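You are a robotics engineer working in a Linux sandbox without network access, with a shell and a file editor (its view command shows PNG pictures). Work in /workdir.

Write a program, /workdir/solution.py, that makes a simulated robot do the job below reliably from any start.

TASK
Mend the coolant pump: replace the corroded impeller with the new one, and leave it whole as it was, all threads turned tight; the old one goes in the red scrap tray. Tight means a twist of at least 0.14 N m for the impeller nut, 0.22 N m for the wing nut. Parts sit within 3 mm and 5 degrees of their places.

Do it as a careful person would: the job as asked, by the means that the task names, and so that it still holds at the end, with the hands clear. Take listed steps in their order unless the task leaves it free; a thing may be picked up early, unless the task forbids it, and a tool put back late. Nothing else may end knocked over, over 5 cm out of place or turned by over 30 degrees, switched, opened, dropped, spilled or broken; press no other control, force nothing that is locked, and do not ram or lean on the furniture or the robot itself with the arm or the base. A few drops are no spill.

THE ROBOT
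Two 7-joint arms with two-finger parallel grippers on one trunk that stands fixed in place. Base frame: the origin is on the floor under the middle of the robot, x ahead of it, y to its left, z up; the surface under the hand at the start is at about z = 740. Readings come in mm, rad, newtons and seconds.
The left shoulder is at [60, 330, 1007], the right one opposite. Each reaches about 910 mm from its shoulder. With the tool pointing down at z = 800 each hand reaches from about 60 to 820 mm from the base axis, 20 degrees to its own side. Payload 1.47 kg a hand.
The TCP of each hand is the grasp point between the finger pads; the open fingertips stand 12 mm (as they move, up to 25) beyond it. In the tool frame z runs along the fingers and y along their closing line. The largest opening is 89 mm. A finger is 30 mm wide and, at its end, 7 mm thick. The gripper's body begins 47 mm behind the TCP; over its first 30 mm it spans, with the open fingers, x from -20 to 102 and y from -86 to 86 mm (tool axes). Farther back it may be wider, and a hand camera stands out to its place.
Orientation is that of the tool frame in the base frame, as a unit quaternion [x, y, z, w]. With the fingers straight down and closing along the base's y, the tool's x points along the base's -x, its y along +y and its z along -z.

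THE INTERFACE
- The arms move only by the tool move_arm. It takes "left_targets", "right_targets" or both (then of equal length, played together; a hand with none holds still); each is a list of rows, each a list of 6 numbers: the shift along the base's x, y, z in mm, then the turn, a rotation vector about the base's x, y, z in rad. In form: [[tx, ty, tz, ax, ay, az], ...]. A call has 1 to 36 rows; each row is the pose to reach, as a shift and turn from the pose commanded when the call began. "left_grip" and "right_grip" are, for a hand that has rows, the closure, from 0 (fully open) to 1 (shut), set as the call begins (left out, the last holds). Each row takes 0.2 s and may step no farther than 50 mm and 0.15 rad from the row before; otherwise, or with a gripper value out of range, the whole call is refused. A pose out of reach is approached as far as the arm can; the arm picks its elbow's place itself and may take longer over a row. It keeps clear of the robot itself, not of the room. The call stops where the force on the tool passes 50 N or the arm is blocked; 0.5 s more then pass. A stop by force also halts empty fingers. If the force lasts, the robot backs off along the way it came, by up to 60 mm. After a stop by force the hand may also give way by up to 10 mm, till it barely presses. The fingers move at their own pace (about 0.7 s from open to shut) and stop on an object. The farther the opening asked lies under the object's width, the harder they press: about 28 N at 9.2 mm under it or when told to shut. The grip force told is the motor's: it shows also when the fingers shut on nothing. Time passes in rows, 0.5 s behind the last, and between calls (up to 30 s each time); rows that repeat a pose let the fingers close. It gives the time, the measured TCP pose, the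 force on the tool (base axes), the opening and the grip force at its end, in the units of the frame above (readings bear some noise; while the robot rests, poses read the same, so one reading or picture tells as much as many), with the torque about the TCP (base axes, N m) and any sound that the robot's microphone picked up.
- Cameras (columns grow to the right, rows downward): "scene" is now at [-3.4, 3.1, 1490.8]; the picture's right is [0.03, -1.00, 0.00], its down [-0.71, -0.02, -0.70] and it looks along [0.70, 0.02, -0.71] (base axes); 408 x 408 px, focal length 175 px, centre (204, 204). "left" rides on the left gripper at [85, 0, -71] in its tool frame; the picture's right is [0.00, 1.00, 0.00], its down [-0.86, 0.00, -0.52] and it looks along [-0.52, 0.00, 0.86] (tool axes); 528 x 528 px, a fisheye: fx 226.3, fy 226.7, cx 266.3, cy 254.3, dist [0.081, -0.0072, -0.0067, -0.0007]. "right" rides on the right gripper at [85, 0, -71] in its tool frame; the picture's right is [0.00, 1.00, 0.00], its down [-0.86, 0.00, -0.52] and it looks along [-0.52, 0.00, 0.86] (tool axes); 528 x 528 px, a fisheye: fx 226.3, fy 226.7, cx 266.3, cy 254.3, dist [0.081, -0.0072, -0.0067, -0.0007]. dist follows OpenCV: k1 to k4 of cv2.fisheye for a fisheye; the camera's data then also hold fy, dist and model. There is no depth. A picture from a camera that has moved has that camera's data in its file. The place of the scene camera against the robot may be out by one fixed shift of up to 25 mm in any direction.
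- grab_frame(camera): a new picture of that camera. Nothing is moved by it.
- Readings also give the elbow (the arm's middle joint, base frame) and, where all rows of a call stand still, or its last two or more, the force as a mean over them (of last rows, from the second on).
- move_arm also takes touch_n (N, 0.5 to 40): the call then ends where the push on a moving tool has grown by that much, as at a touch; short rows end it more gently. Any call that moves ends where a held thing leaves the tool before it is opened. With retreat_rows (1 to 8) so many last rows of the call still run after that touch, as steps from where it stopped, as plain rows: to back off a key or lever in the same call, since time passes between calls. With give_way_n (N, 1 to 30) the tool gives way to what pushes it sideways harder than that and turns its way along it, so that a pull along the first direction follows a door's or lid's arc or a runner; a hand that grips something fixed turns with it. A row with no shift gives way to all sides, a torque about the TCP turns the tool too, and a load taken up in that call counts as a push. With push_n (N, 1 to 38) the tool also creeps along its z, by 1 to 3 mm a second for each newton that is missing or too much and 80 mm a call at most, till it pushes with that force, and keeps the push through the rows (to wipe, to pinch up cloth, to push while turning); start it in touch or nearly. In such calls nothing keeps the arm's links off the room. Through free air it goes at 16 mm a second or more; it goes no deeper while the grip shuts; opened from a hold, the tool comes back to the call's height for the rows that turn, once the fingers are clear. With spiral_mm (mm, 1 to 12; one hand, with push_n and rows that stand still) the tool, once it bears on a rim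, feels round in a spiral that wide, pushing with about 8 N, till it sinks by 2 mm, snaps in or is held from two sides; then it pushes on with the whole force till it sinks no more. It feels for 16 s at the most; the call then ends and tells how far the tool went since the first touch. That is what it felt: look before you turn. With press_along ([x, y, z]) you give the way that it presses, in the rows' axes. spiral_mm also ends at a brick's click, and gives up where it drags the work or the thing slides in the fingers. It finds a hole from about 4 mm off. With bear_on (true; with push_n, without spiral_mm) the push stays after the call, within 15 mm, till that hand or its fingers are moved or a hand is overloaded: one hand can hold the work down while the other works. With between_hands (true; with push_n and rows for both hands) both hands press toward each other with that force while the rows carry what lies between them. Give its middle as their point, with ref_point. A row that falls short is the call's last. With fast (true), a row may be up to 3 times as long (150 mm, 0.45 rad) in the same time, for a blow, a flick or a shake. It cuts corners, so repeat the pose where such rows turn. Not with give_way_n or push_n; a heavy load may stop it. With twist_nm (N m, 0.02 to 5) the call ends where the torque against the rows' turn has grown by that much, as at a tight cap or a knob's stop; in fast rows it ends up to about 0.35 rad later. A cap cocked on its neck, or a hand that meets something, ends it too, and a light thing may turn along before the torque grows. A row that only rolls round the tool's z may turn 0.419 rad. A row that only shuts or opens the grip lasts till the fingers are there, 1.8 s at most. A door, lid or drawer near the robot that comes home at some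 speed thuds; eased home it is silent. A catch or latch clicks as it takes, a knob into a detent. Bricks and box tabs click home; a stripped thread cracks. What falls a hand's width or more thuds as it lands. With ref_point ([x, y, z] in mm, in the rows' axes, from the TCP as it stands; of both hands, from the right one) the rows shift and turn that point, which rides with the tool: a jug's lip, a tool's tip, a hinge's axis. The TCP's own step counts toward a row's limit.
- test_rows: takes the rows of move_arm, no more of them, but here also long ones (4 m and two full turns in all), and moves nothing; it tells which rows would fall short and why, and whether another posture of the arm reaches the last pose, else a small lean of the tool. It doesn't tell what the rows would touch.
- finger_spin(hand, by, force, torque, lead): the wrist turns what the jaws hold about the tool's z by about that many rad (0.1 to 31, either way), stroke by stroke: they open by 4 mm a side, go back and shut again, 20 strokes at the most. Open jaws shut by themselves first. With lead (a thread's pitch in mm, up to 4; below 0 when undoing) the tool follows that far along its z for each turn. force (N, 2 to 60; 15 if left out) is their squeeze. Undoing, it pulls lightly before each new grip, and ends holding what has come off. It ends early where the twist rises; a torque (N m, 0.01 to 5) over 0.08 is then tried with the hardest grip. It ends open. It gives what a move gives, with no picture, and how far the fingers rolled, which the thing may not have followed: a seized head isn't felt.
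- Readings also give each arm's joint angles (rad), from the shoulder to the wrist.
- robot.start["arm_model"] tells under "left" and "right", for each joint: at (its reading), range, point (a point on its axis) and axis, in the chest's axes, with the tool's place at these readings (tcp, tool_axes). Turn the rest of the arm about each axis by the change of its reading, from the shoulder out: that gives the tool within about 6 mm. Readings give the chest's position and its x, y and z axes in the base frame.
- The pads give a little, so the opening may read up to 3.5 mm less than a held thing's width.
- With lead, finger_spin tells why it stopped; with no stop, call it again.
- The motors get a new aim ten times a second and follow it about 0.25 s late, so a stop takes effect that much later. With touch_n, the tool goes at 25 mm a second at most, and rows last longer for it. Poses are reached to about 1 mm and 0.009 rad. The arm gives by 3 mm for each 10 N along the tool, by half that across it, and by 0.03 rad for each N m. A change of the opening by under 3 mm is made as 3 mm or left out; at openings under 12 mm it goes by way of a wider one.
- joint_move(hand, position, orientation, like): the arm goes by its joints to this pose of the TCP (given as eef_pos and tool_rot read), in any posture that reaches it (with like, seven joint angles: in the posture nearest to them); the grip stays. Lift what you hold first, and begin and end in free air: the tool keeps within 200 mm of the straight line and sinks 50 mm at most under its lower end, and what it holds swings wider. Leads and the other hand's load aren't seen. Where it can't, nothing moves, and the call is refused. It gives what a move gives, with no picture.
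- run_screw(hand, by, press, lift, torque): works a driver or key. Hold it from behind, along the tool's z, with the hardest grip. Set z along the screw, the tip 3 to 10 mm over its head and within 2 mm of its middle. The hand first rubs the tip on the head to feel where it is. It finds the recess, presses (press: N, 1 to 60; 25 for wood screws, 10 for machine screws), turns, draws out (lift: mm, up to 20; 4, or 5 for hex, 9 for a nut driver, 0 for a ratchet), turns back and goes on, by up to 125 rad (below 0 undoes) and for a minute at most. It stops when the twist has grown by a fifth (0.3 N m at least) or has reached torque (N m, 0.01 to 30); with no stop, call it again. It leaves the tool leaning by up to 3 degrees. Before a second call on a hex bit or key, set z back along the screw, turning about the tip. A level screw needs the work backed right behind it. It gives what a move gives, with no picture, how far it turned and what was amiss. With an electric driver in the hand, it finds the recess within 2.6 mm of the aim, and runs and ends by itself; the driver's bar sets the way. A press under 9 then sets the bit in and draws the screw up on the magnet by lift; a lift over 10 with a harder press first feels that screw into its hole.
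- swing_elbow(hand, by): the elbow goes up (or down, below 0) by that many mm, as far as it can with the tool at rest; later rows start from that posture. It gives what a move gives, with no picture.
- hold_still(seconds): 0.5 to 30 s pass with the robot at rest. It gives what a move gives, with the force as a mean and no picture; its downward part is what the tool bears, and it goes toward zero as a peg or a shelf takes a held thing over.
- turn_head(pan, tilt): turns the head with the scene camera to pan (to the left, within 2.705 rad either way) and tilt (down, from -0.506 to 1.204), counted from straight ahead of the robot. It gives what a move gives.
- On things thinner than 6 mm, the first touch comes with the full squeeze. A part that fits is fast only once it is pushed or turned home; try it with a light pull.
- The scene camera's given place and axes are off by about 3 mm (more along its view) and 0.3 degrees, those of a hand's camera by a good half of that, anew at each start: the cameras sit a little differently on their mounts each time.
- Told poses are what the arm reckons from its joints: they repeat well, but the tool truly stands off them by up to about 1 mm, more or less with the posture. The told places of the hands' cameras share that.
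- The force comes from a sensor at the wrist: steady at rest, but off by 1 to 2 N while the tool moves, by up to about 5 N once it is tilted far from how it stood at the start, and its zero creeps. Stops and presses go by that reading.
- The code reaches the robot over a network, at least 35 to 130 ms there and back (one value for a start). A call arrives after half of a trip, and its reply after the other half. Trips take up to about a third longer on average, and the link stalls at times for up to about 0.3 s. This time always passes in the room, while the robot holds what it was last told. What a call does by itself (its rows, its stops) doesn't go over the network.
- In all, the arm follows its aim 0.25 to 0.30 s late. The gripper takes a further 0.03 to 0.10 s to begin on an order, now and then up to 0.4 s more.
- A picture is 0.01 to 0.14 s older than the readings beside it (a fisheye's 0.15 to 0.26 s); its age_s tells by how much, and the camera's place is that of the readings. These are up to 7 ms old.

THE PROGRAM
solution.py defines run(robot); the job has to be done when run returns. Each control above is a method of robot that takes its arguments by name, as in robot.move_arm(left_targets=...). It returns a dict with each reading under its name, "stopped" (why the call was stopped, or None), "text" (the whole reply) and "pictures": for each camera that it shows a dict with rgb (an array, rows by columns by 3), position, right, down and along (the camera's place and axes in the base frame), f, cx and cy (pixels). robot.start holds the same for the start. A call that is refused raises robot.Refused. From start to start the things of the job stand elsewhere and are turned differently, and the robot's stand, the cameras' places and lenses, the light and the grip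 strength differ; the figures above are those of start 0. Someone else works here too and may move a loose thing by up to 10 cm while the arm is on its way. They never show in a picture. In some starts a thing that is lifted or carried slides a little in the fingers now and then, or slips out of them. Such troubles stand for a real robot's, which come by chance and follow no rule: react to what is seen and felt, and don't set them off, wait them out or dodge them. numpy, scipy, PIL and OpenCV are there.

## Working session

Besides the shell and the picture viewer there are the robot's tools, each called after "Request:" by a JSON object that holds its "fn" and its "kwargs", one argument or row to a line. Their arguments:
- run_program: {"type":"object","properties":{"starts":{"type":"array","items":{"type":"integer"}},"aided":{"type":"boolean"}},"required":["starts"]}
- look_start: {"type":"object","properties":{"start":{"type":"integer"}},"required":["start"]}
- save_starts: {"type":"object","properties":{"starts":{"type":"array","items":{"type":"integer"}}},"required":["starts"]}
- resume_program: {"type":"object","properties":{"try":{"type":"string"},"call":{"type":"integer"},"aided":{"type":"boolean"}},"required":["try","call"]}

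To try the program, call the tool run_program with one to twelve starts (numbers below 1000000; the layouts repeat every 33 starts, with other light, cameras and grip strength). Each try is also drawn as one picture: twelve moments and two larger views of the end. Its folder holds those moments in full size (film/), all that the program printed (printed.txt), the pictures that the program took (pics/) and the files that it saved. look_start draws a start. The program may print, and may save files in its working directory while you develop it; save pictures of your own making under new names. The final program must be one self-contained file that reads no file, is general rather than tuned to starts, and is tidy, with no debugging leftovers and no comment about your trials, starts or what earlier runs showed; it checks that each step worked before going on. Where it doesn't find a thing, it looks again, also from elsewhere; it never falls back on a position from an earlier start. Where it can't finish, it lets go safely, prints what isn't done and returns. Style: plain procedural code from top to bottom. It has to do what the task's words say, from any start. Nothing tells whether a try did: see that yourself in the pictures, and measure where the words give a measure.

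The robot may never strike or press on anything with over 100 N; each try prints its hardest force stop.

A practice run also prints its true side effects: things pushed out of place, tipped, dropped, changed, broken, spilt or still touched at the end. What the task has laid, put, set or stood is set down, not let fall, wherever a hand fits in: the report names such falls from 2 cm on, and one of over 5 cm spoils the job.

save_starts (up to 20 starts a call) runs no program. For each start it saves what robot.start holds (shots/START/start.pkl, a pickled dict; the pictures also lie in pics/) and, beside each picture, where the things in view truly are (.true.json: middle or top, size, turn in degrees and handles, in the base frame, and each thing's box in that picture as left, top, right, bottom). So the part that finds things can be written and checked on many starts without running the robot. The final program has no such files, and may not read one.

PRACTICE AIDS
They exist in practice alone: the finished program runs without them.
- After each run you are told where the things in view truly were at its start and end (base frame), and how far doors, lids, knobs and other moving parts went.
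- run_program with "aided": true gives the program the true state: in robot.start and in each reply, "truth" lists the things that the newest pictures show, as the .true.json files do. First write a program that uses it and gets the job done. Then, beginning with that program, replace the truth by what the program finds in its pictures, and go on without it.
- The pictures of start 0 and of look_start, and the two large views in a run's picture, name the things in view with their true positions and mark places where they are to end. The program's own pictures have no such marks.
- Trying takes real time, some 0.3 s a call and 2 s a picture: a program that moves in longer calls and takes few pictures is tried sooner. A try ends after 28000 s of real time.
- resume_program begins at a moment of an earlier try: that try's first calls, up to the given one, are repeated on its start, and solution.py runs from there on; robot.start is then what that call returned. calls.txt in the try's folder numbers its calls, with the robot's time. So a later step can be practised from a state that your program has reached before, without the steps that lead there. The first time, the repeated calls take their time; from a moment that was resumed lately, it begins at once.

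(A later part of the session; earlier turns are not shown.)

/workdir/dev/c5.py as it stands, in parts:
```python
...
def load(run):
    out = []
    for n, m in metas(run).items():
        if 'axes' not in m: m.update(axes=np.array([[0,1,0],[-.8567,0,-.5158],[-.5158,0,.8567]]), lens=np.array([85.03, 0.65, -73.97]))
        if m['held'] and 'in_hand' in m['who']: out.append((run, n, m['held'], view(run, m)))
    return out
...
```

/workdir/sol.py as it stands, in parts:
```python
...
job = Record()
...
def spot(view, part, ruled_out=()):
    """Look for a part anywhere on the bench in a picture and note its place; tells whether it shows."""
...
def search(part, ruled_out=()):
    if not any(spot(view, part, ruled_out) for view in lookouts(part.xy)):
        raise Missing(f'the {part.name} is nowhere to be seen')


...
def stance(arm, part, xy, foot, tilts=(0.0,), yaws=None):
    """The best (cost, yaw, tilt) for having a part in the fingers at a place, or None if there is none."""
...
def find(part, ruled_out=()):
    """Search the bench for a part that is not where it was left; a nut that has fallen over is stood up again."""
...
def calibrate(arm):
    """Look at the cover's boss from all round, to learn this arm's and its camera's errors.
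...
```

```bash
cd /workdir && sed -n 860,1400p sol.py
```

```text
    part.xy = pose[:2]
    return True


def grasp(arm, part, yaw, tilt):
    """Grip the part under the hovering hand; backs off empty unless the fingers close to its width."""
    z = part.foot + part.grip + 13 * np.sin(tilt)
    move(arm, part.xy, yaw=yaw)
    if not move(arm, z=z, step=5, touch_n=4) or place(arm)[2] < z + 3:
        settle(arm)
        width = close(arm)
        if holds(arm, part):
            take(arm, part)
            return True
        if part in job.wings and width > part.width:
            part.yaw += PI / 2
    move(arm, z=z + HOVER, gap=part.gap)
    return False


def grip_yaws(arm, part):
    """The yaws in which a part can be gripped: the cover along its length, a wing nut across its wings."""
    turns = np.arange(-6, 7) * PI
    if part is job.cover:
        return part.yaw - PI / 2 + turns
    if part in job.wings:
        return np.add.outer(part.yaw + turns, [0, -0.4, 0.4, -0.8, 0.8]).ravel()
    return None


def fetch(arm, part, tilt=0.0):
    """Get a part from the bench into this hand, by way of a nearer place if it is out of reach."""
    ruled_out = []
    for _ in range(14):
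        choice = stance(arm, part, part.xy, part.foot, [tilt], grip_yaws(arm, part))
        options = [(choice, arm)] if choice else [
            (stance(a, part, part.xy, part.foot, TILTS, grip_yaws(a, part)), a) for a in job.arms]
        options = [option for option in options if option[0]]
        if options:
            (_, yaw, lean), hand = min(options, key=lambda option: option[0][0])
            aim, turn = part.xy, part.yaw
            try:
                travel(hand, aim, part.foot + part.grip + HOVER, yaw, lean, part.gap)
            except OutOfReach:
                continue
        if not options or not inspect(look(hand), part):
            ruled_out.append(part.xy)
            find(part, ruled_out[1:])
        elif distance(part.xy, aim) < 7 and abs(part.yaw - turn) < 0.12:
            if grasp(hand, part, yaw + part.yaw - turn, lean):
                if choice:
                    return
                park(hand, arm)
    raise Unfinished(f'the {part.name} cannot be picked up')


# ---------------------------------------------------------------- finding the pump

def survey():
    """Find the pump, the new impeller and the scrap tray."""
    job.cover.foot = FLANGE
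    for view in lookouts():
        if spot(view, job.cover):
            job.pump = Record(xy=job.cover.xy, yaw=job.cover.yaw)
            job.back = job.pump.xy[0] + 200
            break
    else:
        raise Unfinished('the pump is nowhere to be seen')
    caps = [job.pump.xy + turned((19, 80), job.pump.yaw + flip) for flip in (0, PI)]
    brass = [sample(view, 'brass', at_height(cap + np.dstack(np.mgrid[-10:11, -10:11]), 812)).sum() for cap in caps]
    job.pump.yaw += PI * (brass[1] > brass[0])
    if not spot_tray(view):
        search_tray()
    if not spot(view, job.new):
        search(job.new)


def shift_frame(arm, error):
    arm.bias += error
    arm.pose[:3] -= error


def calibrate(arm):
    """Look at the cover's boss from all round, to learn this arm's and its camera's errors.

    The first arm also fixes the pump's place, and its height by a touch.
    """
    top, rays, yaws, centre = FLANGE + 36, [], [], job.pump.xy
    first = not any(a.calibrated for a in job.arms)
    for roll, back in ALL_ROUND:
        yaw = arm.side * roll
        travel(arm, within_reach(arm, centre + back * unit(yaw), CARRY), CARRY, yaw, gap=FULL_GAP)
        view = look(arm)
        pose = measure(view, job.cover, centre, FLANGE, 12, job.pump.yaw)
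        if pose is None:
            raise Unfinished('the cover does not show from close by')
        if back:
            centre = pose[:2]
        rays.append((view.position, np.r_[pose[:2], top] - view.position, attitude(arm)))
        plate = cover_plate(view, pose, FLANGE, 0.1, COVER_OUTLINE)
        yaws.append(job.pump.yaw if plate is None else plate[2])
    level = 0.0
    if first:
        if not move(arm, z=top + FINGERTIP - 8, gap=27, step=2, touch_n=3):
            raise Unfinished('the cover is not felt where it was seen')
        level = place(arm)[2] - FINGERTIP - top
        move(arm, z=CARRY)

    def misses(x):
        eyes = [(eye + turn.apply(x[2:]) - [0, 0, level], ray) for eye, ray, turn in rays]
        return np.r_[np.ravel([(eye + ray * (top - eye[2]) / ray[2])[:2] - x[:2] for eye, ray in eyes]), 0.05 * x[2:]]

    fit = least_squares(misses, np.r_[centre, 0, 0, 0])
    if np.abs(fit.fun).max() > 2:
        raise Unfinished('the views of the cover do not agree')
    if first:
        job.pump.xy, job.pump.yaw = fit.x[:2], np.median(yaws)
    arm.lens, arm.calibrated = arm.lens + fit.x[2:], True
    shift_frame(arm, np.r_[fit.x[:2] - job.pump.xy, 0])
    for each in job.arms:
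        shift_frame(each, [0, 0, level])


def note_homes(main):
    """Give each part of the pump its place, and each nut the arm that is to turn it."""
    for part in job.parts:
        part.home, part.arm = job.pump.xy.copy(), main
    for wing, end in zip(job.wings, (-1, 1)):
        wing.home += end * STUD * unit(job.pump.yaw)
        if stretch(main, wing.home, CARRY, 0, 0) > STRETCH:
            wing.arm = min(job.arms, key=lambda a: distance(wing.home, a.shoulder[:2]))
    job.wings.sort(key=lambda wing: wing.arm is main)
    for part in job.parts:
        if part is not job.new:
            part.xy, part.yaw, part.foot = part.home, job.pump.yaw, part.seat


# ---------------------------------------------------------------- taking the pump apart

def stroke_ends(arm):
    """The lower and upper yaw of a half-turn stroke."""
    return arm.side * PI - PI / 2, arm.side * PI + PI / 2


def reach_for(arm, part, yaw):
    """Feel down round a part on the pump to the height at which it is gripped."""
    z = part.seat + part.grip
    travel(arm, part.home, CARRY - 8, yaw, gap=part.gap)
    if move(arm, z=z, step=5, touch_n=4):
        move(arm, z=max(place(arm)[2] + 1.5, z))
    return arm.pose[2] - z


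def back_off(arm, part):
    """Turn a nut between the fingers off its thread by half turns, counting them, and keep it in the hand."""
    low, high = stroke_ends(arm)
    z = arm.pose[2]
    for strokes in range(1, 21):
        if not 12 < close(arm) < 40:
            raise Unfinished(f'the {part.name} is not between the fingers')
        before = place(arm)[:2]
        z += PITCH / 2
        part.strokes = max(part.strokes, strokes)
        move(arm, z=z + 3, yaw=high, rest=1)
        if push(arm) > -3:
            if not move(arm, z=z + 16, step=2, touch_n=4):
                part.yaw = high
                return take(arm, part)
            move(arm, z=z)
        elif strokes > 1:
            part.home = part.home + 0.4 * ((before + place(arm)[:2]) / 2 - part.home)
        move(arm, part.home, z, low, gap=part.gap)
    raise Unfinished(f'the {part.name} does not come off')


def unscrew(arm, part):
    if reach_for(arm, part, stroke_ends(arm)[0]) > 4:
        raise Unfinished(f'something is in the way of the {part.name}')
    back_off(arm, part)


def cover_grip_yaw(arm):
    return arm.side * PI + wrapped(job.pump.yaw - PI / 2, PI)


def lift_cover(arm, cover):
    for _ in range(3):
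        raised = reach_for(arm, cover, cover_grip_yaw(arm))
        close(arm)
        if not holds(arm, cover):
            raise Unfinished('the cover is not between the fingers')
        cover.yaw = job.pump.yaw
        take(arm, cover)
        if not move(arm, z=cover.entry + 8 + raised, step=3, touch_n=10):
            return
        move(arm, z=cover.seat + cover.grip, step=3, touch_n=6)
        let_go(arm, cover.seat)
    raise Unfinished('the cover does not lift off')


def wring_off(arm, impeller):
    """Wring an impeller up its shaft: turning it to and fro breaks the friction."""
    job.old.home = job.new.home = job.cover.home = job.nut.home
    ends = stroke_ends(arm)
    reach_for(arm, impeller, ends[0])
    close(arm)
    if not holds(arm, impeller):
        raise Unfinished(f'the {impeller.name} is not between the fingers')
    take(arm, impeller)
    for stroke in range(1, 25):
        move(arm, z=arm.pose[2] + 5 * (push(arm) > -11), yaw=ends[stroke % 2])
        if arm.pose[2] > impeller.entry + 4 and push(arm) > -2.5:
            return
    raise Unfinished(f'the {impeller.name} does not come off')


def take_off(part):
    """Take a part off the pump; it ends in the hand or, after a slip, on the bench."""
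    arm = part.arm
    if not arm.calibrated:
        calibrate(arm)
    try:
        (unscrew if part.solids else lift_cover if part is job.cover else wring_off)(arm, part)
    except Dropped:
        recover(arm, part)


def put_aside(part):
    take_off(part)
    if part.arm.held:
        park(part.arm, part.arm)


def tray_place(arm, tilts):
    """The deepest place in the tray at which this arm can set the impeller: (xy, yaw, tilt), or None."""
    spots = job.tray.xy + np.mgrid[-21:22:7, -21:22:7].reshape(2, -1).T
    spots = sorted((xy for xy in spots if depth_in_tray(xy) > 43), key=lambda xy: distance(xy, job.tray.xy))
    for tilt in tilts:
        for xy in spots:
            choice = stance(arm, job.old, xy, TRAY, [tilt])
            if choice:
                return xy, choice[1], tilt
    return None


def tray_carrier():
    """The arm and tilt that suit the tray best."""
    for tilt in TILTS:
        for arm in sorted(job.arms, key=lambda a: distance(job.tray.xy, a.shoulder[:2])):
            if tray_place(arm, [tilt]):
                return arm, tilt
    raise Unfinished('the scrap tray is out of reach')


def lies_in_tray(view):
    if not spot_tray(view):
        return False
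    pose, score = match(view, *job.old.blob[:2], np.r_[job.tray.xy, 0], TRAY, 45, 0, job.old.blob[2])
    return score > 0.3 and depth_in_tray(pose) > 24


def scrap():
    """Set the corroded impeller down in the tray, changing hands over the bench where need be."""
    old, arm = job.old, job.old.arm
    for _ in range(10):
        try:
            if arm.held is None:
                arm, tilt = tray_carrier()
                fetch(arm, old, tilt)
            target = tray_place(arm, arm.pose[4:])
            if target is None:
                park(arm, tray_carrier()[0])
                continue
            xy, yaw, tilt = target
            travel(arm, xy, CARRY, yaw, tilt)
            if not spot_tray(look(arm)):
                park(arm, arm)
                search_tray()
            elif depth_in_tray(xy) > 40 and set_down(arm, xy, TRAY, yaw, tilt):
                if any(lies_in_tray(view) for view in islice(lookouts(xy), 2)):
                    return
        except Dropped:
            recover(arm, old)
        except OutOfReach:
            pass
    raise Unfinished('the corroded impeller does not get into the tray')


# ---------------------------------------------------------------- building the pump up

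NUDGES = [np.zeros(2)] * 2 + [1.6 * unit(k * PI / 3) for k in (0, 3, 1, 4, 2, 5)]


def offer(arm, part, yaw, nudge, trusting):
    """Hold a part just over its stud or shaft; gives up if it is not seen to sit well in the fingers."""
    travel(arm, part.home, CARRY, yaw)
    check_load(arm)
    if not holds(arm, part):
        return False
    offset = in_hand(arm)
    if offset is None:
        if not trusting:
            return False
        offset = np.r_[0, 0, part.grip_yaw]
    if part is job.cover:
        yaw += wrapped(job.pump.yaw - yaw - offset[2], PI)
    move(arm, part.home + nudge - turned(offset, yaw), yaw=yaw)
    if move(arm, z=part.entry + 6, step=5, touch_n=4):
        return False
    settle(arm, 3)
    return True


def fit(part, yaw, seat):
    """Fetch a part and offer it to the pump till seat(arm, part) succeeds, gripping it anew after each miss."""
    arm, misses, doubts = part.arm, 0, 0
    for _ in range(16):
        try:
            fetch(arm, part)
            if not offer(arm, part, yaw, NUDGES[misses % len(NUDGES)], doubts > 2):
                doubts += 1
            elif seat(arm, part):
                part.xy, part.foot = part.home, part.seat
                return rise(arm)
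            else:
                misses += 1
                move(arm, z=part.entry + 8, step=3, touch_n=12)
            park(arm, arm)
        except Dropped:
            recover(arm, part)
    raise Unfinished(f'the {part.name} does not go on')


def press_on(arm, part):
    """Wring the new impeller down its shaft till it bears on the shoulder, then press it home."""
    ends, seated = stroke_ends(arm), part.seat + part.grip - 1.5
    move(arm, z=part.entry - 4, step=1.5, touch_n=4)
    for stroke in range(20):
        left, started = place(arm)[2] - seated, place(arm)[2] < part.entry - 5
        if stroke > 3 and not started:
            return False
        if left < 0.7 or left < 2 and push(arm) > 5:
            move(arm, z=seated - 10, step=1, touch_n=max(16 - push(arm), 4))
            move(arm, z=place(arm)[2] + 1)
            let_go(arm, part.seat)
            return True
        sink = min(5, left + 0.5) if push(arm) < (18 if started else 9) else 0
        move(arm, part.home if started else None, arm.pose[2] - sink, ends[stroke % 2])
    raise Unfinished('the new impeller sticks on its shaft')


def put_on(arm, part):
    """Lower the cover over its studs till it lies on the gasket; feel round if it bears on their tips."""
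    seated = part.seat + part.grip
    for _ in range(4):
        if not move(arm, z=seated - 6, step=1.5, touch_n=5):
            return False
        if part.entry - 6.5 < place(arm)[2] < part.entry:
            send(arm, np.zeros((3, 6)), push_n=9, spiral_mm=4)
            arm.pose[:4] = [*place(arm), heading(arm, arm.pose[3])]
        if place(arm)[2] < seated + 2:
            let_go(arm, part.seat)
            return True
        if push(arm) > 2:
            break
    return False


def regrip(arm, part, z):
    move(arm, part.home, z, arm.pose[3] + PI, gap=part.gap)
    if not 12 < close(arm) < 40:
        raise Unfinished(f'the {part.name} is not between the fingers')


def tighten(arm, part, torque):
    """Turn a snug nut on in small steps; tells whether it takes the torque, or only ran heavy for a moment.

    A wing nut is turned to its torque. The round nut is turned on till the fingers slip round it.
    """
    torques = []
    for _ in range(45):
        if arm.pose[3] < stroke_ends(arm)[0] - 0.2:
            regrip(arm, part, arm.pose[2])
        move(arm, yaw=arm.pose[3] - 0.06)
        torques.append(twist(arm))
        if part is job.nut:
            if len(torques) >= 10 and np.sort(torques)[-3] > torque:
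                return True
        elif torques[-1] > torque:
            return True
        if len(torques) >= 8 and np.mean(torques[-4:]) < 0.06:
            return False
    raise Unfinished(f'the {part.name} does not take its torque')


def screw_on(arm, part):
    """Start a nut on its thread, test it with a pull, run it down and tighten it; one that binds is taken off again."""
    low, seated = stroke_ends(arm)[0], part.seat + part.grip
    if not move(arm, z=part.entry - 5, step=1.5, touch_n=4):
        return False
    z = arm.pose[2]
    move(arm, part.home, z - 1.6, low, turn=0.3)
    move(arm, z=z + 2.5, rest=1)
    if push(arm) > -2.5:
        return False
    move(arm, z=z - 0.6)
    let_go(arm, part.seat)
    done = 1.0
    while done < part.strokes + 4:
        left = max(part.strokes - done - 1, 0)
        if arm.pose[3] < low + 0.3:
            regrip(arm, part, seated + left * PITCH / 2)
        yaw = arm.pose[3]
        snug = move(arm, z=seated + max(left - 1, 0) * PITCH / 2, yaw=low, turn=0.41 if left > 1 else 0.17,
                    twist_nm=part.snug)
        done += (yaw - arm.pose[3]) / PI
        home = done > part.strokes - 2.5
        if snug and tighten(arm, part, part.tight if home else part.snug + 0.03):
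            move(arm, gap=part.gap)
            if not home:
                move(arm, yaw=low)
                back_off(arm, part)
            return home
    raise Unfinished(f'the {part.name} does not tighten')


def check():
    """Look over the finished work."""
    arm = job.cover.arm
    travel(arm, job.pump.xy, CARRY, arm.side * PI, gap=FULL_GAP)
    pose = measure(look(arm), job.cover, job.pump.xy, FLANGE, 8)
    if pose is None or distance(pose[:2], job.pump.xy) > 2.5:
        raise Unfinished('the cover does not sit in its place')
    if not any(lies_in_tray(view) for view in islice(lookouts(job.tray.xy), 3)):
        search_tray()
        find(job.old)
        scrap()


# ---------------------------------------------------------------- the job

def prepare():
    job.arms = [make_arm('left', 1), make_arm('right', -1)]
    survey()
    main = min(job.arms, key=lambda a: distance(job.pump.xy, a.shoulder[:2]) - 10 * (a is job.active))
    calibrate(main)
    note_homes(main)


def fit_nut(part):
    fit(part, stroke_ends(part.arm)[1], screw_on)


def clear_hands():
    """Put down whatever is still held and take the hands away from the work."""
    arm = job.active
    if arm is None:
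        return
    try:
        if arm.held and not move(arm, z=max(CARRY, arm.pose[2] + 5), step=3, touch_n=6):
            park(arm, arm)
    except (Unfinished, Dropped, job.robot.Refused):
        pass
    try:
        if reading(arm, 'finger_force') > 5:
            move(arm, gap=min(reading(arm, 'finger_gap') + 20, FULL_GAP))
        withdraw(arm)
    except (Unfinished, Dropped, job.robot.Refused) as trouble:
        print(f'The {arm.name} hand could not be withdrawn: {trouble}')


STEPS = [('find the pump, the new impeller and the tray', prepare),
         ('take off the first wing nut', lambda: put_aside(job.wings[0])),
         ('take off the second wing nut', lambda: put_aside(job.wings[1])),
         ('take off the cover', lambda: put_aside(job.cover)),
         ('take off the impeller nut', lambda: put_aside(job.nut)),
         ('pull the corroded impeller', lambda: take_off(job.old)),
         ('put it in the scrap tray', scrap),
         ('fit the new impeller', lambda: fit(job.new, stroke_ends(job.new.arm)[1], press_on)),
         ('tighten the impeller nut', lambda: fit_nut(job.nut)),
         ('fit the cover', lambda: fit(job.cover, cover_grip_yaw(job.cover.arm), put_on)),
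         ('tighten one wing nut', lambda: fit_nut(job.wings[1])),
         ('tighten the other wing nut', lambda: fit_nut(job.wings[0])),
         ('check the work', check)]


def run(robot):
    job.robot, job.reply = robot, robot.start
    job.active, job.pump, job.tray, job.back = None, None, None, 800.0
    make_parts()
    for number, (_, step) in enumerate(STEPS):
        try:
            step()
        except (Unfinished, Dropped, robot.Refused) as trouble:
            print(f'Stopped: {str(trouble) or "a part slipped out of the fingers"}.')
            print('Not done: ' + '; '.join(words for words, _ in STEPS[number:]) + '.')
            break
    else:
        print('The pump is mended and the corroded impeller lies in the scrap tray.')
    clear_hands()
```

```bash
cd /workdir && cat dev/debug.py && cat dev/h2.py && cat dev/rec.py && cat dev/brief.sh && cat dev/sum.sh && cat dev/rp.py && ls runs | tail -30
```

```text
# ======== development wrapper (never part of the final program) ========
import pickle as _pk, sys as _sys, time as _time, traceback as _tb
_LOG = open('log.txt', 'w')
_META = []
def _f(v, n=1):
    if v is None: return 'None'
    if isinstance(v, Record): return getattr(v, 'name', 'rec').replace(' ', '_')
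    if isinstance(v, (bool, np.bool_, str)): return str(v)
    if isinstance(v, (list, tuple)): return '(' + ' '.join(_f(x, n) for x in v) + ')'
    if isinstance(v, np.ndarray): return '(' + ' '.join('%.*f' % (n, x) for x in v.ravel()[:8]) + ')'
    if isinstance(v, (int, float, np.number)): return '%.*f' % (n, v)
    return type(v).__name__
def _log(*a):
    print(*a, file=_LOG, flush=True)
class _Spy:
    def __init__(self, robot):
        self.r, self.n, self.start, self.Refused, self.truth = robot, 0, robot.start, robot.Refused, []
    def __getattr__(self, name):
        def call(**kw):
            self.n += 1
            try: r = getattr(self.r, name)(**kw)
            except self.Refused as e:
                _log('#%d REFUSED' % self.n, name, e); raise
            if 'truth' in r: self.truth = r['truth']
            if name == 'grab_frame':
                h = kw['camera']
                arm = [a for a in job.arms if a.name == h][0]
                _META.append(dict(n=self.n, cam=h, truth=r.get('truth'), pos=job.reply[h + '_eef_pos'], rot=job.reply[h + '_tool_rot'], bias=arm.bias.copy(), lens=arm.lens, axes=arm.lens_axes, held=arm.held and arm.held.name, who=[f.name for f in _tb.extract_stack()[-5:-1]]))
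                _pk.dump(_META, open('meta.pkl', 'wb'))
                _log('#%d pic %s' % (self.n, h))
                return r
            h = kw.get('hand') or ('left' if 'left_targets' in kw else 'right')
            if h + '_eef_pos' not in r: _log('#%d' % self.n, name, r['text'][:250].replace('every row is in reach', 'ok')); return r
            m = Rotation.from_quat(r[h + '_tool_rot']).as_matrix()
            rows = kw.get(h + '_targets', [[0] * 6])
            extra = [l for l in r['text'].split('\n') if l and not l.startswith(('clock', 'left_', 'right_', 'chest', 'head', 'stop')) and 'joints allow' not in l]
            _log('#%d t%.0f %s n%d%s%s p%s y%.2f l%.3f F%s M%s g%.1f j7%.1f %s %s' % (self.n, r['clock'], h[0], len(rows), ' G%.0f' % (88.9 * (1 - kw[h + '_grip'])) if h + '_grip' in kw else '', ''.join(' %s%g' % (k[:2], v) for k, v in kw.items() if k in ('touch_n', 'twist_nm', 'push_n', 'spiral_mm')), _f(np.array(r[h + '_eef_pos'])), np.arctan2(-m[0, 1], m[1, 1]), np.hypot(*m[:2, 2]), _f(np.array(r[h + '_ft_force'])), _f(np.array(r[h + '_moment']), 2), r[h + '_finger_gap'], r[h + '_joint angles'][6], 'STOP:' + r['stopped'][:60] if r['stopped'] else '', ' '.join(extra)[:200]))
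            return r
        return call
def _true(part):
    key = {'cover': 'pump cover'}.get(part.name, 'wing nut' if 'wing' in part.name else part.name)
    return ' '.join('T%s y%s t%s' % (_f(np.array(t['centre']), 0), t.get('yaw'), t.get('tilt')) for t in job.robot.truth if t['name'] == key and 'centre' in t)
def _wrap(name, after=None, enter=False):
    fn = globals()[name]
    def inner(*a, **k):
        if enter: _log('>> %s' % name, _f(a))
        t = _time.process_time()
        r = fn(*a, **k)
        _log('  << %s%s = %s %s%s' % (name, _f([x for x in a if isinstance(x, Record) and hasattr(x, 'name')]), _f(r, 3 if name in ('in_hand', 'cover_plate') else 2), after(r, *a) if after else '', ' cpu%.1f' % (_time.process_time() - t) if _time.process_time() - t > 1 else ''))
        return r
    globals()[name] = inner
_wrap('match', lambda r, *a: a[1])
_wrap('measure'); _wrap('cover_plate')
_wrap('spot', lambda r, v, p, *a: _f(p.xy) + ' ' + _true(p))
_wrap('inspect', lambda r, v, p: _f(p.xy) + ' ' + _true(p))
_wrap('in_hand', lambda r, arm: _true(arm.held))
_wrap('spot_tray', lambda r, v: (_f(job.tray.xy) + ' A%.0f ' % cv2.contourArea(job.tray.outline) if job.tray else '') + ' '.join(str(t['top']) for t in job.robot.truth if t['name'] == 'red scrap tray'))
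_wrap('calibrate', lambda r, arm: 'pump %s %.4f lens %s bias %s' % (_f(job.pump.xy, 2), job.pump.yaw, _f(arm.lens, 2), _f(arm.bias, 2)), True)
_wrap('back_off', lambda r, arm, p: 'strokes %d home ' % p.strokes + _f(p.home, 2), True)
_wrap('repose', lambda r, vs, p, *a: 'views %d score %.2f at %s lean %.0f yaw %.2f ' % (len(vs), r.score, _f(r.xy), np.degrees(r.lean), r.yaw) + (_true(p) if len(vs) > 1 else ''))
_wrap('free_spot'); _wrap('tray_place'); _wrap('lies_in_tray')
for _n in ('grasp', 'set_down', 'offer', 'press_on', 'put_on', 'screw_on', 'tighten', 'fetch', 'park', 'search', 'search_tray', 'recover', 'turn_over', 'find'): _wrap(_n, None, True)
def _dump(k):
    state = {a: b for a, b in vars(job).items() if a not in ('robot', 'reply')}
    _pk.dump(state, open('state%d.pkl' % k, 'wb'))
def _step(k, words, fn):
    def inner():
        _log('==== STEP %d %s (call %d, t%.0f)' % (k, words, job.robot.n, job.reply['clock']))
        _dump(k)
        if k >= globals().get('STOP_AT', 99): raise Unfinished('dev stop')
        fn()
    return words, inner
STEPS[:] = [_step(k, *s) for k, s in enumerate(STEPS)]
_run = run
def run(robot):
    spy = _Spy(robot)
    if 'RESUME' not in globals(): return _run(spy)
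    folder, k, spy.n = RESUME
    vars(job).update(_pk.load(open('%s/state%d.pkl' % (folder, k), 'rb')))
    job.robot, job.reply = spy, robot.start
    if 'TEST' in globals(): return TEST()
    try:
        for _, step in STEPS[k:]: step()
    except (Unfinished, Dropped) as e: print('Stopped', repr(e))
    clear_hands()

# ---- harness: drop nuts, then recover them
_park = park
def park(arm, taker, tilt=None, yaw=None):
    r = _park(arm, taker, tilt, yaw)
    if tilt and tilt > 0.5: _log('@@ joints', job.reply[arm.name + '_joint angles'], job.reply[arm.name + '_elbow'])
    return r
def _tip():
    rng = np.random.default_rng(int(abs(job.robot.start['left_eef_pos'][0] * 10)))
    for part in (job.wings[0], job.nut, job.wings[1], job.wings[0], job.wings[1]):
        arm = part.arm
        fetch(arm, part)
        xy, yaw = free_spot(arm, arm, 0.8, [])
        tilt = rng.uniform(0.3, 0.8) if part is not job.nut else 0.95
        travel(arm, xy, CARRY, yaw); travel(arm, xy, 860 if part is not job.nut else 790, yaw, tilt)
        _log('@@ DROP', part.name, tilt)
        recover(arm, part)
        _log('@@ DONE', part.name, _true(part))
STEPS[5:] = [_step(5, 'tip', _tip)]
import sys,re,glob,os
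for d in sorted(glob.glob('/workdir/runs/%s*'%sys.argv[1])):
    L=open(d+'/log.txt').read().split('\n'); out=[]
    for i,l in enumerate(L):
        if l.startswith('@@ DROP'): out.append('\n  %s:'%l.split()[2][:3])
        elif 'repose' in l and 'views 1' not in l:
            m=re.search(r'score ([\d.-]+) at \(([-\d.]+) ([-\d.]+)\) lean (\d+)',l); x,y=float(m[2]),float(m[3])
            T=[(abs(float(a)-x)+abs(float(b)-y),t) for a,b,t in re.findall(r'T\(([-\d]+) ([-\d]+) \d+\) y\S+ t(\d+)',l)]
            t=min(T) if T else (99,'?')
            out.append('%s/%s(%s)'%(m[4],t[1] if t[0]<14 else 'X',m[1][1:]))
        elif l.startswith('>> turn_over'):
            g=next((x for x in L[i:i+16] if ' G0 ' in x),None)
            out.append('[g%s'%(re.search(r' g([\d.]+)',g)[1] if g else '-'))
        elif l.startswith('>> set_down') and out and out[-1].startswith('[g'): out.append('t'+l.split()[-1][:-1]+']')
        elif 'left the tool' in l: out.append('LOST#'+l.split()[0][1:])
        elif 'leant' in l or 'blocked' in l: out.append('LEAN#'+l.split()[0][1:])
        elif 'short by' in l: out.append('short#'+l.split()[0][1:])
    print(os.path.basename(d),' '.join(out))
#!/bin/bash
# only the unusual lines of a run's log
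for r in "$@"; do r=$(basename $r); echo "##### $r: $(tr '\n' ' ' < /workdir/runs/$r/printed.txt | cut -c1-260)"
grep "= False\|in_hand.*= None\|>> recover\|>> turn_over\|>> search\|REFUSED\|passed its limit\|left the tool\|blocked\|short by\|heard\|sp4\|back_off" /workdir/runs/$r/log.txt | grep -v ">> back_off\|strokes 12" | sed 's/ F(.*j7[-0-9.]*//' | cut -c1-210 | head -${N:-14}; done
#!/bin/bash
# short digest of a run's log
for r in "$@"; do echo "##### $r"; cat /workdir/runs/$r/printed.txt | tail -5
grep -v "^#\|<< match\|<< measure\|<< cover_plate\|^>> grasp\|^>> set_down\|^>> offer\|^>> park\|<< park\|<< fetch\|>> tighten\|>> screw_on\|>> back_off\|free_spot\|set_down(.*True\|grasp(.*True\|offer(.*True\|>> calibrate\|>> put_on\|>> press_on" /workdir/runs/$r/log.txt | cut -c1-150
grep "REFUSED\|passed its limit\|left the tool\|blocked\|reach" /workdir/runs/$r/log.txt | cut -c1-260 | head; done
import sys, json, pickle, numpy as np, cv2
sys.path.insert(0, '/workdir')
import sol as S
from sol import job, Record
from v import sheet
np.set_printoptions(precision=2, suppress=True, linewidth=170)
def metas(run):
    import glob, os
    files = sorted((f[:-4] for f in glob.glob(f'/workdir/runs/{run}/pics/*.png') if not os.path.basename(f).startswith('000')), key=lambda f: int(os.path.basename(f).split('_')[0]))
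    ms = pickle.load(open(f'/workdir/runs/{run}/meta.pkl', 'rb'))
    for m, f in zip(ms[::-1], files[::-1]): m['file'] = f
    return {m['n']: m for m in ms}
def view(run, m, raw=False):
    base = m['file']
    pic = json.load(open(base + '.json')); pic['rgb'] = cv2.imread(base + '.png')[..., ::-1].copy()
    job.robot = Record(grab_frame=lambda camera: {'pictures': {camera: pic}})
    job.reply = {m['cam'] + '_eef_pos': m['pos'], m['cam'] + '_tool_rot': m['rot']}
    arm = Record(name=m['cam'], bias=m['bias'], lens=m['lens'], lens_axes=m['axes'])
    v = S.look(arm); v.raw = pic['rgb']; v.arm = arm; v.tcp = S.place(arm); v.R = S.attitude(arm)
    return v
def plan(v, c, z, half, n=200):
    g = np.linspace(-half, half, n + 1); X, Y = np.meshgrid(c[0] + g, c[1] + g)
    return cv2.remap(v.raw, *S.project(v, np.dstack([X, Y, np.full_like(X, z)])), cv2.INTER_CUBIC)
def ring(im, half, r, d=(0, 0), col=(0, 255, 0)):
    n = im.shape[0] - 1
    for a in np.arange(0, 6.28, 0.2):
        p = (np.array(d) + r * S.unit(a) + half) * n / 2 / half
        cv2.circle(im, (int(round(p[0])), int(round(p[1]))), 0, col, 2)
    return im
def true(m, name): return [t for t in m['truth'] or [] if t['name'] == name]
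029_start236
029_start237
029_start239
029_start241
029_start243
029_start246
029_start247
029_start248
029_start249
029_start252
029_start253
029_start262
030_start264
030_start265
030_start266
030_start267
030_start268
030_start269
030_start270
030_start271
030_start272
030_start273
031_start274
031_start275
031_start276
031_start277
031_start278
031_start279
031_start280
031_start281
```

```bash
cd /workdir && python3 dev/rec.py 031; for r in runs/031_*; do echo $r: $(tr '\n' ' ' < $r/printed.txt | cut -c1-400); done; grep "@@ joints" runs/031_*/log.txt | cut -c1-200
```

```text
031_start274 
  fir: 0/0(.46) LOST#260 90/90(.55) [g19.6 t1.1] 0/0(.38)
031_start275 
  fir: 0/0(.51) 
  imp: 90/90(.63) [g20.2 t1.1] 0/0(.44) 
  sec: 0/0(.52) 
  fir: 0/0(.45) 
  sec: short#455 180/X(.56) [g- short#460 short#472 180/X(.61) [g-
031_start276 
  fir: 90/90(.32) [g36.1 t1.1] short#252 0/0(.47) 
  imp: 0/0(.53) 
  sec: 90/90(.44) [g35.6 t1.1] short#387 short#392 short#400 0/0(.24) 121/X(.35) [g-
031_start277 
  fir: 90/90(.42) [g36.0 t1.1] 0/0(.46) 
  imp: 0/0(.61) 
  sec: 180/180(.54) [g36.0 t0.0] 180/X(.53) [g36.0 t1.1] 90/90(.42) [g19.4 t0.0] 90/90(.40) [g20.2 t0.0] 90/90(.41) [g19.4 t0.0] 90/90(.38) [g20.2 t0.0] 90/90(.41) [g19.4 t0.0] 90/90(.40) [g20.2 t0.0] 90/90(.42) [g19.4 t0.0] 90/90(.41) [g20.2 t0.0] 90/90(.40) [g20.2 t0.0] 90/90(.41) [g19.4 t0.0] LOST#771 90/90(.43) [g20.2 t0.0] 90/90(.49) [g20.2 t0.0] 90/90(.47) [g19.4 t0.0] 90/90(.50) [g19.4 t0.0] 90/90(.51) [g20.2 t0.0] LOST#945 90/90(.46) [g36.0 t1.1] 0/0(.39) 0/0(.38) 0/0(.40) 
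  fir: 0/0(.41) 
  sec: 121/121(.46) [g36.0 t0.5] 121/121(.38) [g36.0 t0.5] 90/90(.35) [g0.0 90/90(.35) [g35.6 t1.1] short#1277 short#1288 0/0(.43)
031_start278 
  fir: 180/180(.51) [g36.0 t0.0] 180/180(.54) [g0.0 90/90(.47) [g20.1 t0.0] 90/90(.40) [g35.7 t1.1] 0/0(.52) 
  imp: 90/90(.47) [g13.9 t0.0] 90/90(.56) [g19.7 t1.1] 0/0(.68) 
  sec: 90/90(.25) 121/X(.20) 180/X(.30) [g-
031_start279 
  fir: 0/0(.53) 
  imp: 0/0(.60) 
  sec: 90/90(.50) [g36.0 t1.1] 0/0(.41) 
  fir: 0/0(.50) 
  sec: 90/90(.36) [g35.5 t1.1] 0/0(.46)
031_start280 LOST#193 0/180(.65) 
  fir: 0/0(.50) 0/180(.66) 90/X(.21) 90/X(.21) 90/X(.25) 90/X(.31) [g-
031_start281 
  fir: 0/0(.44) 
  imp: 0/0(.65) 
  sec: 0/0(.42) 
  fir: 121/121(.40) [g36.0 t0.5] 90/90(.40) [g36.0 t1.1] 0/0(.42) 
  sec: 0/0(.39)
runs/031_start274: The first wing nut slipped out of the fingers. Stopped: a part slipped out of the fingers. Not done: tip. The impeller nut slipped out of the fingers.
runs/031_start275: The first wing nut slipped out of the fingers. The impeller nut slipped out of the fingers. The second wing nut slipped out of the fingers. The first wing nut slipped out of the fingers. The second wing nut slipped out of the fingers. Stopped: the second wing nut lies where no hand gets at it. Not done: tip.
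runs/031_start276: The first wing nut slipped out of the fingers. The impeller nut slipped out of the fingers. The second wing nut slipped out of the fingers. Stopped: the second wing nut lies where no hand gets at it. Not done: tip.
runs/031_start277: The first wing nut slipped out of the fingers. The impeller nut slipped out of the fingers. The second wing nut slipped out of the fingers. The second wing nut slipped out of the fingers. The second wing nut slipped out of the fingers. The first wing nut slipped out of the fingers. The second wing nut slipped out of the fingers. The pump is mended and the corroded impeller lies in the scrap tray.
runs/031_start278: The first wing nut slipped out of the fingers. The impeller nut slipped out of the fingers. The second wing nut slipped out of the fingers. Stopped: the second wing nut lies where no hand gets at it. Not done: tip.
runs/031_start279: The first wing nut slipped out of the fingers. The impeller nut slipped out of the fingers. The second wing nut slipped out of the fingers. The first wing nut slipped out of the fingers. The second wing nut slipped out of the fingers. The pump is mended and the corroded impeller lies in the scrap tray.
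runs/031_start280: The impeller nut slipped out of the fingers. The first wing nut slipped out of the fingers. Stopped: the impeller nut lies where no hand gets at it. Not done: tip.
runs/031_start281: The first wing nut slipped out of the fingers. The impeller nut slipped out of the fingers. The second wing nut slipped out of the fingers. The first wing nut slipped out of the fingers. The second wing nut slipped out of the fingers. The pump is mended and the corroded impeller lies in the scrap tray.
runs/031_start274/log.txt:@@ joints [2.635, -1.073, -2.149, 2.621, 0.155, -1.304, -0.894] [319.0, -422.9, 1121.1]
runs/031_start275/log.txt:@@ joints [0.237, 0.675, 0.26, 2.751, 0.023, -1.365, -0.168] [273.1, -264.1, 1203.9]
runs/031_start276/log.txt:@@ joints [2.377, -1.496, -1.857, 2.452, -2.896, 0.888, 1.496] [307.0, 497.0, 1014.0]
runs/031_start276/log.txt:@@ joints [2.464, -1.529, -1.866, 2.524, -2.904, 0.899, 1.449] [319.9, 474.9, 1004.0]
runs/031_start277/log.txt:@@ joints [0.607, 0.684, -0.318, 2.768, -0.033, -1.381, 0.209] [253.1, -216.0, 1203.1]
runs/031_start277/log.txt:@@ joints [0.127, 0.661, 0.009, 2.576, 0.003, -1.192, -0.009] [279.1, -301.1, 1206.2]
runs/031_start277/log.txt:@@ joints [1.653, -1.55, -1.868, 2.525, -2.918, 0.909, 1.436] [134.0, -618.1, 998.0]
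runs/031_start277/log.txt:@@ joints [2.093, -1.504, -1.583, 2.667, -2.012, 1.204, 1.044] [251.1, -556.9, 1026.1]
runs/031_start277/log.txt:@@ joints [2.1, -1.475, -1.583, 2.665, -2.007, 1.185, 1.059] [252.9, -554.9, 1034.0]
runs/031_start277/log.txt:@@ joints [1.405, -1.396, -1.862, 2.508, -2.906, 0.88, 1.595] [62.0, -624.8, 1043.1]
runs/031_start278/log.txt:@@ joints [0.461, 0.677, 0.271, 2.742, 0.028, -1.358, -0.183] [254.1, 217.8, 1204.0]
runs/031_start278/log.txt:@@ joints [-0.103, 0.674, 0.251, 2.723, 0.024, -1.337, -0.171] [282.9, 340.0, 1204.0]
runs/031_start279/log.txt:@@ joints [0.349, 0.677, -0.031, 2.503, -0.005, -1.136, 0.019] [272.0, 255.0, 1202.0]
runs/031_start279/log.txt:@@ joints [0.332, 0.681, 0.274, 2.82, 0.021, -1.435, -0.185] [267.1, 244.0, 1203.0]
runs/031_start281/log.txt:@@ joints [0.129, 0.113, -0.052, 2.751, -0.051, -0.265, 0.033] [145.0, -321.9, 1292.1]
runs/031_start281/log.txt:@@ joints [-0.311, 0.716, 0.401, 2.786, 0.042, -1.41, -0.272] [283.9, -380.2, 1196.1]
```

```bash
cd /workdir && python3 - <<'E'
import pickle,glob
f=sorted(glob.glob('shots/*/start.pkl'))[0]
s=pickle.load(open(f,'rb'))
import pprint
pprint.pprint(s['arm_model'],width=200)
E
ls shots | wc -l; ls dev
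```

```text
{'left': {'at': [0.80739, -0.20752, -0.12514, 1.77919, -0.02583, 1.56853, -2.45638],
          'axis': [[0.0, 0.0, -1.0], [0.7225, 0.6913, 0.0], [0.1424, -0.1489, -0.9785], [0.6324, 0.7742, -0.0257], [-0.7744, 0.6327, 0.0025], [0.6327, 0.7744, 0.0001], [0.0001, -0.0002, 1.0]],
          'point': [[60.0, 330.0, 0.0], [60.0, 330.0, 0.0], [18.3, 373.6, 286.7], [58.2, 341.3, 297.4], [324.9, 126.0, 374.1], [324.9, 126.0, 374.1], [383.7, 78.0, 277.1]],
          'range': [[-3.05433, 3.05433], [-2.02458, 2.05949], [-3.05433, 3.05433], [-0.05236, 3.15905], [-3.05433, 3.05433], [-1.65806, 3.10669], [-3.05433, 3.05433]],
          'slides': [False, False, False, False, False, False, False],
          'tcp': [383.7, 78.0, 127.3],
          'tool_axes': [[-1.0, -0.0002, 0.0001], [-0.0002, 1.0, 0.0002], [-0.0001, 0.0002, -1.0]]},
 'right': {'at': [1.40796, -0.54367, -0.81071, 2.06961, -0.38642, 1.47288, -2.4274],
           'axis': [[0.0, 0.0, 1.0], [-0.9868, 0.1622, 0.0], [-0.0839, -0.5105, 0.8558], [-0.5793, 0.7237, 0.3749], [0.7521, 0.652, -0.0964], [-0.655, 0.7556, -0.0001], [0.001, 0.0008, -1.0]],
           'point': [[60.0, -330.0, 0.0], [60.0, -330.0, 0.0], [35.4, -479.6, 250.7], [78.0, -455.2, 269.5], [359.9, -249.4, 307.9], [359.9, -249.4, 307.9], [417.5, -199.6, 211.0]],
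           'range': [[-3.05433, 3.05433], [-2.02458, 2.05949], [-3.05433, 3.05433], [-0.05236, 3.15905], [-3.05433, 3.05433], [-1.65806, 3.10669], [-3.05433, 3.05433]],
           'slides': [False, False, False, False, False, False, False],
           'tcp': [417.6, -199.5, 61.2],
           'tool_axes': [[-1.0, 0.0, -0.001], [0.0, 1.0, 0.0008], [0.001, 0.0008, -1.0]]}}
53
base.py
brief.sh
c1.py
c2.py
c3.py
c4.py
c5.py
c6.py
c7.py
c8.py
c9.py
debug.py
e1.py
e10.py
e11.py
e12.py
e2.py
e3.py
e4.py
e5.py
e6.py
e7.py
e8.py
e9.py
h1.py
h2.py
m.py
mont.py
rec.py
rp.py
sc.sh
sol_v1.py
sol_v2.py
sum.sh
t1.py
t2.py
t3.py
t4.py
t5.py
t6.py
v.py
```

```bash
cd /workdir && grep -n "" runs/031_start280/log.txt | grep -v "<< match\|<< measure" | sed -n '/#186 /,/#215 /p' | cut -c1-200; grep "calibrate(" runs/031_start280/log.txt; cat > dev/t7.py <<'E'
import sys; sys.path.insert(0,'/workdir/dev')
from rp import *
vars(job).update(pickle.load(open('/workdir/runs/031_start280/state5.pkl','rb')))
print(job.pump, [(p.name,p.xy) for p in job.parts], job.tray.xy)
nut=job.nut; xy=np.array([515,-92.])
for tilt in (0,0.26,0.44,0.6,0.8):
    print(tilt,[S.stance(a,nut,xy,740,[tilt]) for a in job.arms])
E
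python3 dev/t7.py
```

```text
241:#186 t346 r n9 p(585.1 -49.9 864.6) y-1.57 l0.004 F(-0.6 -1.5 -5.6) M(0.05 -0.07 0.05) g19.6 j7-0.5  
242:#187 t349 r n9 G36 p(585.2 -49.3 864.4) y1.57 l0.002 F(-0.4 -0.3 0.3) M(0.05 -0.05 0.00) g35.6 j72.4  
243:#188 t350 r n1 G0 p(585.1 -49.3 864.5) y1.57 l0.002 F(-1.0 -0.6 0.5) M(0.09 -0.06 -0.01) g19.6 j72.4  
244:#189 t352 r n9 p(585.1 -49.4 868.6) y-1.57 l0.002 F(-0.4 -0.3 0.1) M(0.06 -0.04 0.01) g19.6 j7-0.5  
245:#190 t354 r n7 to4 p(584.9 -49.2 881.7) y-1.57 l0.002 F(-0.4 -0.3 0.2) M(0.06 -0.05 0.01) g19.6 j7-0.5  
246:  << back_off(right impeller_nut) = None strokes 12 home (585.16 -49.74)
247:>> park (right right None None)
248:  << free_spot(right right) = ((405.20 -69.87) -1.52) 
249:>> set_down (right (405.2 -69.9) 740.0 -1.5 0.0)
250:#191 test_rows ok
251:#192 t355 r n1 p(585.5 -50.0 900.0) y-1.57 l0.002 F(-0.1 -0.6 0.3) M(0.11 -0.01 0.01) g19.6 j7-0.5  
252:#193 t357 r n5 p(430.5 -67.2 899.8) y-1.57 l0.004 F(0.0 -0.1 0.2) M(0.03 0.00 0.02) g0.0 j7-0.3 STOP:stopped in row 5 (right hand): the held thing left the tool; heard: thud
253:>> recover (right impeller_nut)
254:#194 t358 r n1 G36 p(430.4 -67.4 899.8) y-1.57 l0.004 F(-0.4 -0.3 0.5) M(0.06 -0.07 0.02) g36.0 j7-0.3  
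255:>> find (impeller_nut)
256:>> search (impeller_nut ())
257:#195 test_rows ok
258:#196 t359 r n3 p(345.5 -68.1 949.7) y-1.57 l0.008 F(-0.3 -0.6 0.3) M(0.10 -0.04 0.02) g36.0 j7-0.2  
259:#197 t361 r n4 p(345.1 -67.2 949.7) y3.14 l0.010 F(-0.6 -0.2 0.7) M(0.04 -0.09 0.03) g36.0 j71.2  
260:#198 t362 r n2 p(345.3 -67.2 950.1) y-3.14 l0.008 F(-0.5 -0.3 0.5) M(0.06 -0.07 0.02) g36.0 j71.2  
261:#199 pic right
263:  << spot(impeller_nut) = True (515.2 -92.0) T(515 -92 747) y-102.0 t180
264:  << search(impeller_nut) = None 
265:#200 test_rows ok
266:#201 t364 r n4 G89 p(430.1 -91.7 900.3) y-3.14 l0.009 F(-0.8 -0.1 1.0) M(0.05 -0.10 0.02) g88.4 j71.0  
267:#202 t364 r n2 p(430.0 -92.4 899.8) y-3.14 l0.008 F(-0.3 -0.5 0.6) M(0.09 -0.03 0.02) g88.4 j71.0  
268:#203 pic right
269:#204 test_rows ok
270:#205 t366 r n5 G89 p(429.7 -92.1 900.3) y-1.57 l0.010 F(-0.6 -0.1 0.6) M(0.04 -0.08 0.01) g88.4 j7-0.3  
271:#206 t367 r n3 p(515.1 -92.3 899.5) y-1.57 l0.006 F(-0.5 -0.2 0.0) M(0.04 -0.07 0.01) g88.4 j7-0.5  
272:#207 t368 r n2 p(515.1 -92.4 899.9) y-1.58 l0.009 F(-0.4 -0.4 0.4) M(0.07 -0.05 0.02) g88.4 j7-0.5  
273:#208 t369 r n2 p(514.7 -91.4 899.7) y-1.57 l0.003 F(-0.4 -0.4 0.5) M(0.08 -0.05 0.02) g88.4 j7-0.5  
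274:#209 pic right
275:#210 test_rows ok
276:#211 t372 r n9 G89 p(515.1 -92.1 900.6) y1.57 l0.003 F(-0.3 -0.4 0.9) M(0.06 -0.03 0.01) g88.4 j72.3  
277:#212 t373 r n2 p(515.0 -91.8 900.5) y1.57 l0.003 F(-0.2 -0.3 0.6) M(0.05 -0.03 0.01) g88.4 j72.3  
278:#213 pic right
279:#214 test_rows ok
280:#215 t375 r n5 G89 p(515.0 -92.0 900.2) y-3.14 l0.004 F(-0.4 -0.3 0.8) M(0.06 -0.05 0.00) g88.4 j70.9  
  << calibrate(right) = None pump (585.20 -49.87) -1.5694 lens (83.90 0.68 -70.86) bias (0.00 0.00 0.00)
namespace(xy=array([585.2 , -49.87]), yaw=np.float64(-1.5694437170203643)) [('first wing nut', array([ 445.2 , -149.87])), ('second wing nut', array([ 525.2 , -209.87])), ('cover', array([ 405.2 , -289.87])), ('impeller nut', array([514.5 , -92.68])), ('corroded impeller', array([585.2 , -49.87])), ('new impeller', array([534.04,  75.34]))] [669.78 184.23]
0 [None, None]
0.26 [None, None]
0.44 [None, None]
0.6 [None, None]
0.8 [None, None]
```

```bash
cd /workdir && ls runs | sed 's/_start.*//' | uniq -c | tr '\n' ';'; echo; python3 - <<'E'
import glob,re,os
for d in sorted(glob.glob('runs/0*')):
    if not os.path.exists(d+'/log.txt'): continue
    L=open(d+'/log.txt').read().split('\n')
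    step=''
    for i,l in enumerate(L):
        if l.startswith('===='): step=l[5:40]
        if 'left the tool' in l:
            prev=[x for x in L[max(0,i-8):i] if x.startswith('#') and ' p(' in x][-2:]
            f=lambda x:re.search(r't\d+',x)[0]+re.search(r' p\([^)]*\)',x)[0]
            sp=next((x for x in L[i:i+60] if ('spot(' in x and 'True' in x)),'')
            pump=next((re.search(r'pump \([^)]*\)',x)[0] for x in L if 'calibrate(' in x),'')
            print(os.path.basename(d),step,[f(x) for x in prev],f(l),re.search(r'row \d+',l)[0],pump,sp[sp.find('('):][:90])
E
```

```text
      1 002;      1 004;      1 005;      1 006;      1 007;      2 008;      1 009;      1 010;      1 011;      1 012;      1 013;      1 014;      1 015;      1 016;      1 017;      8 018;     12 019;      1 021;      1 022;      2 023;      8 024;      1 025;     12 026;      2 027;     12 028;     12 029;     10 030;      8 031;
024_start213 STEP 10 tighten one wing nut (call  ['t640 p(534.9 139.3 900.5)'] t641 p(535.2 139.1 900.8) row 2 pump (635.09 -0.39) (second_wing_nut) = True (537.8 65.3) T(474 59 750) y-93.0 t0 T(537 65 750) y-88.0 t0
028_start201 STEP 7 fit the new impeller (call 2 ['t423 p(651.4 -194.4 780.2)', 't424 p(651.5 -194.3 780.3)'] t425 p(651.0 -194.1 900.6) row 4 pump (635.20 0.12) 
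028_start213 STEP 1 take off the first wing nut  ['t126 p(635.1 59.5 876.2)', 't127 p(634.9 59.6 900.4)'] t128 p(474.2 59.2 900.3) row 4 pump (635.06 -0.36) 
029_start241 STEP 8 tighten the impeller nut (ca ['t518 p(455.8 19.4 769.3)', 't520 p(455.6 20.1 901.5)'] t522 p(456.1 19.9 901.6) row 7 pump (635.01 -1.16) (impeller_nut) = True (361.6 -4.4) T(362 -4 747) y26.0 t0
029_start249 STEP 8 tighten the impeller nut (ca ['t501 p(405.6 19.6 767.9)', 't502 p(405.1 19.9 900.0)'] t505 p(406.0 20.3 900.0) row 8 pump (585.16 -0.54) (impeller_nut) = True (400.5 89.4) T(400 89 747) y50.0 t0
029_start249 STEP 10 tighten one wing nut (call  ['t660 p(524.5 159.6 766.9)', 't661 p(524.4 159.5 766.8)'] t663 p(524.6 159.1 900.9) row 4 pump (585.16 -0.54) (second_wing_nut) = True (617.5 170.1) T(445 100 750) y-95.0 t0 T(537 106 747) y41.0 t121
029_start262 STEP 7 fit the new impeller (call 2 ['t446 p(661.7 -239.5 779.3)', 't447 p(661.8 -239.4 779.5)'] t448 p(661.5 -238.9 878.6) row 4 pump (635.21 50.11) 
029_start262 STEP 9 fit the cover (call 377, t62 ['t635 p(453.9 290.9 777.7)', 't636 p(453.9 290.9 777.8)'] t638 p(453.8 291.1 898.3) row 4 pump (635.21 50.11) 
031_start274 STEP 5 tip (call 202, t385) ['t446 p(434.7 57.7 902.3)', 't447 p(434.5 57.9 902.2)'] t447 p(434.6 57.8 902.2) row 1 pump (634.93 -1.04) (impeller_nut) = True (477.7 27.2) T(477 29 750) y-127.0 t90
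031_start277 STEP 5 tip (call 197, t384) ['t1048 p(580.3 -260.6 765.1)', 't1050 p(580.4 -260.6 765.1)'] t1051 p(575.7 -259.5 813.5) row 3 pump (635.91 -99.78) (second_wing_nut) = True (587.9 -253.7) T(500 -197 750) y-59.0 t0 T(583 -254 748) y-95.0 t
031_start277 STEP 5 tip (call 197, t384) ['t1255 p(581.5 -260.7 764.7)', 't1256 p(581.5 -260.6 765.0)'] t1257 p(576.8 -259.2 813.3) row 3 pump (635.91 -99.78) (second_wing_nut) = True (528.1 -252.4) T(500 -197 750) y-59.0 t0 T(531 -255 748) y-120.0 
031_start280 STEP 4 take off the impeller nut (c ['t354 p(584.9 -49.2 881.7)', 't355 p(585.5 -50.0 900.0)'] t357 p(430.5 -67.2 899.8) row 5 pump (585.20 -49.87) (impeller_nut) = True (515.2 -92.0) T(515 -92 747) y-102.0 t180
```

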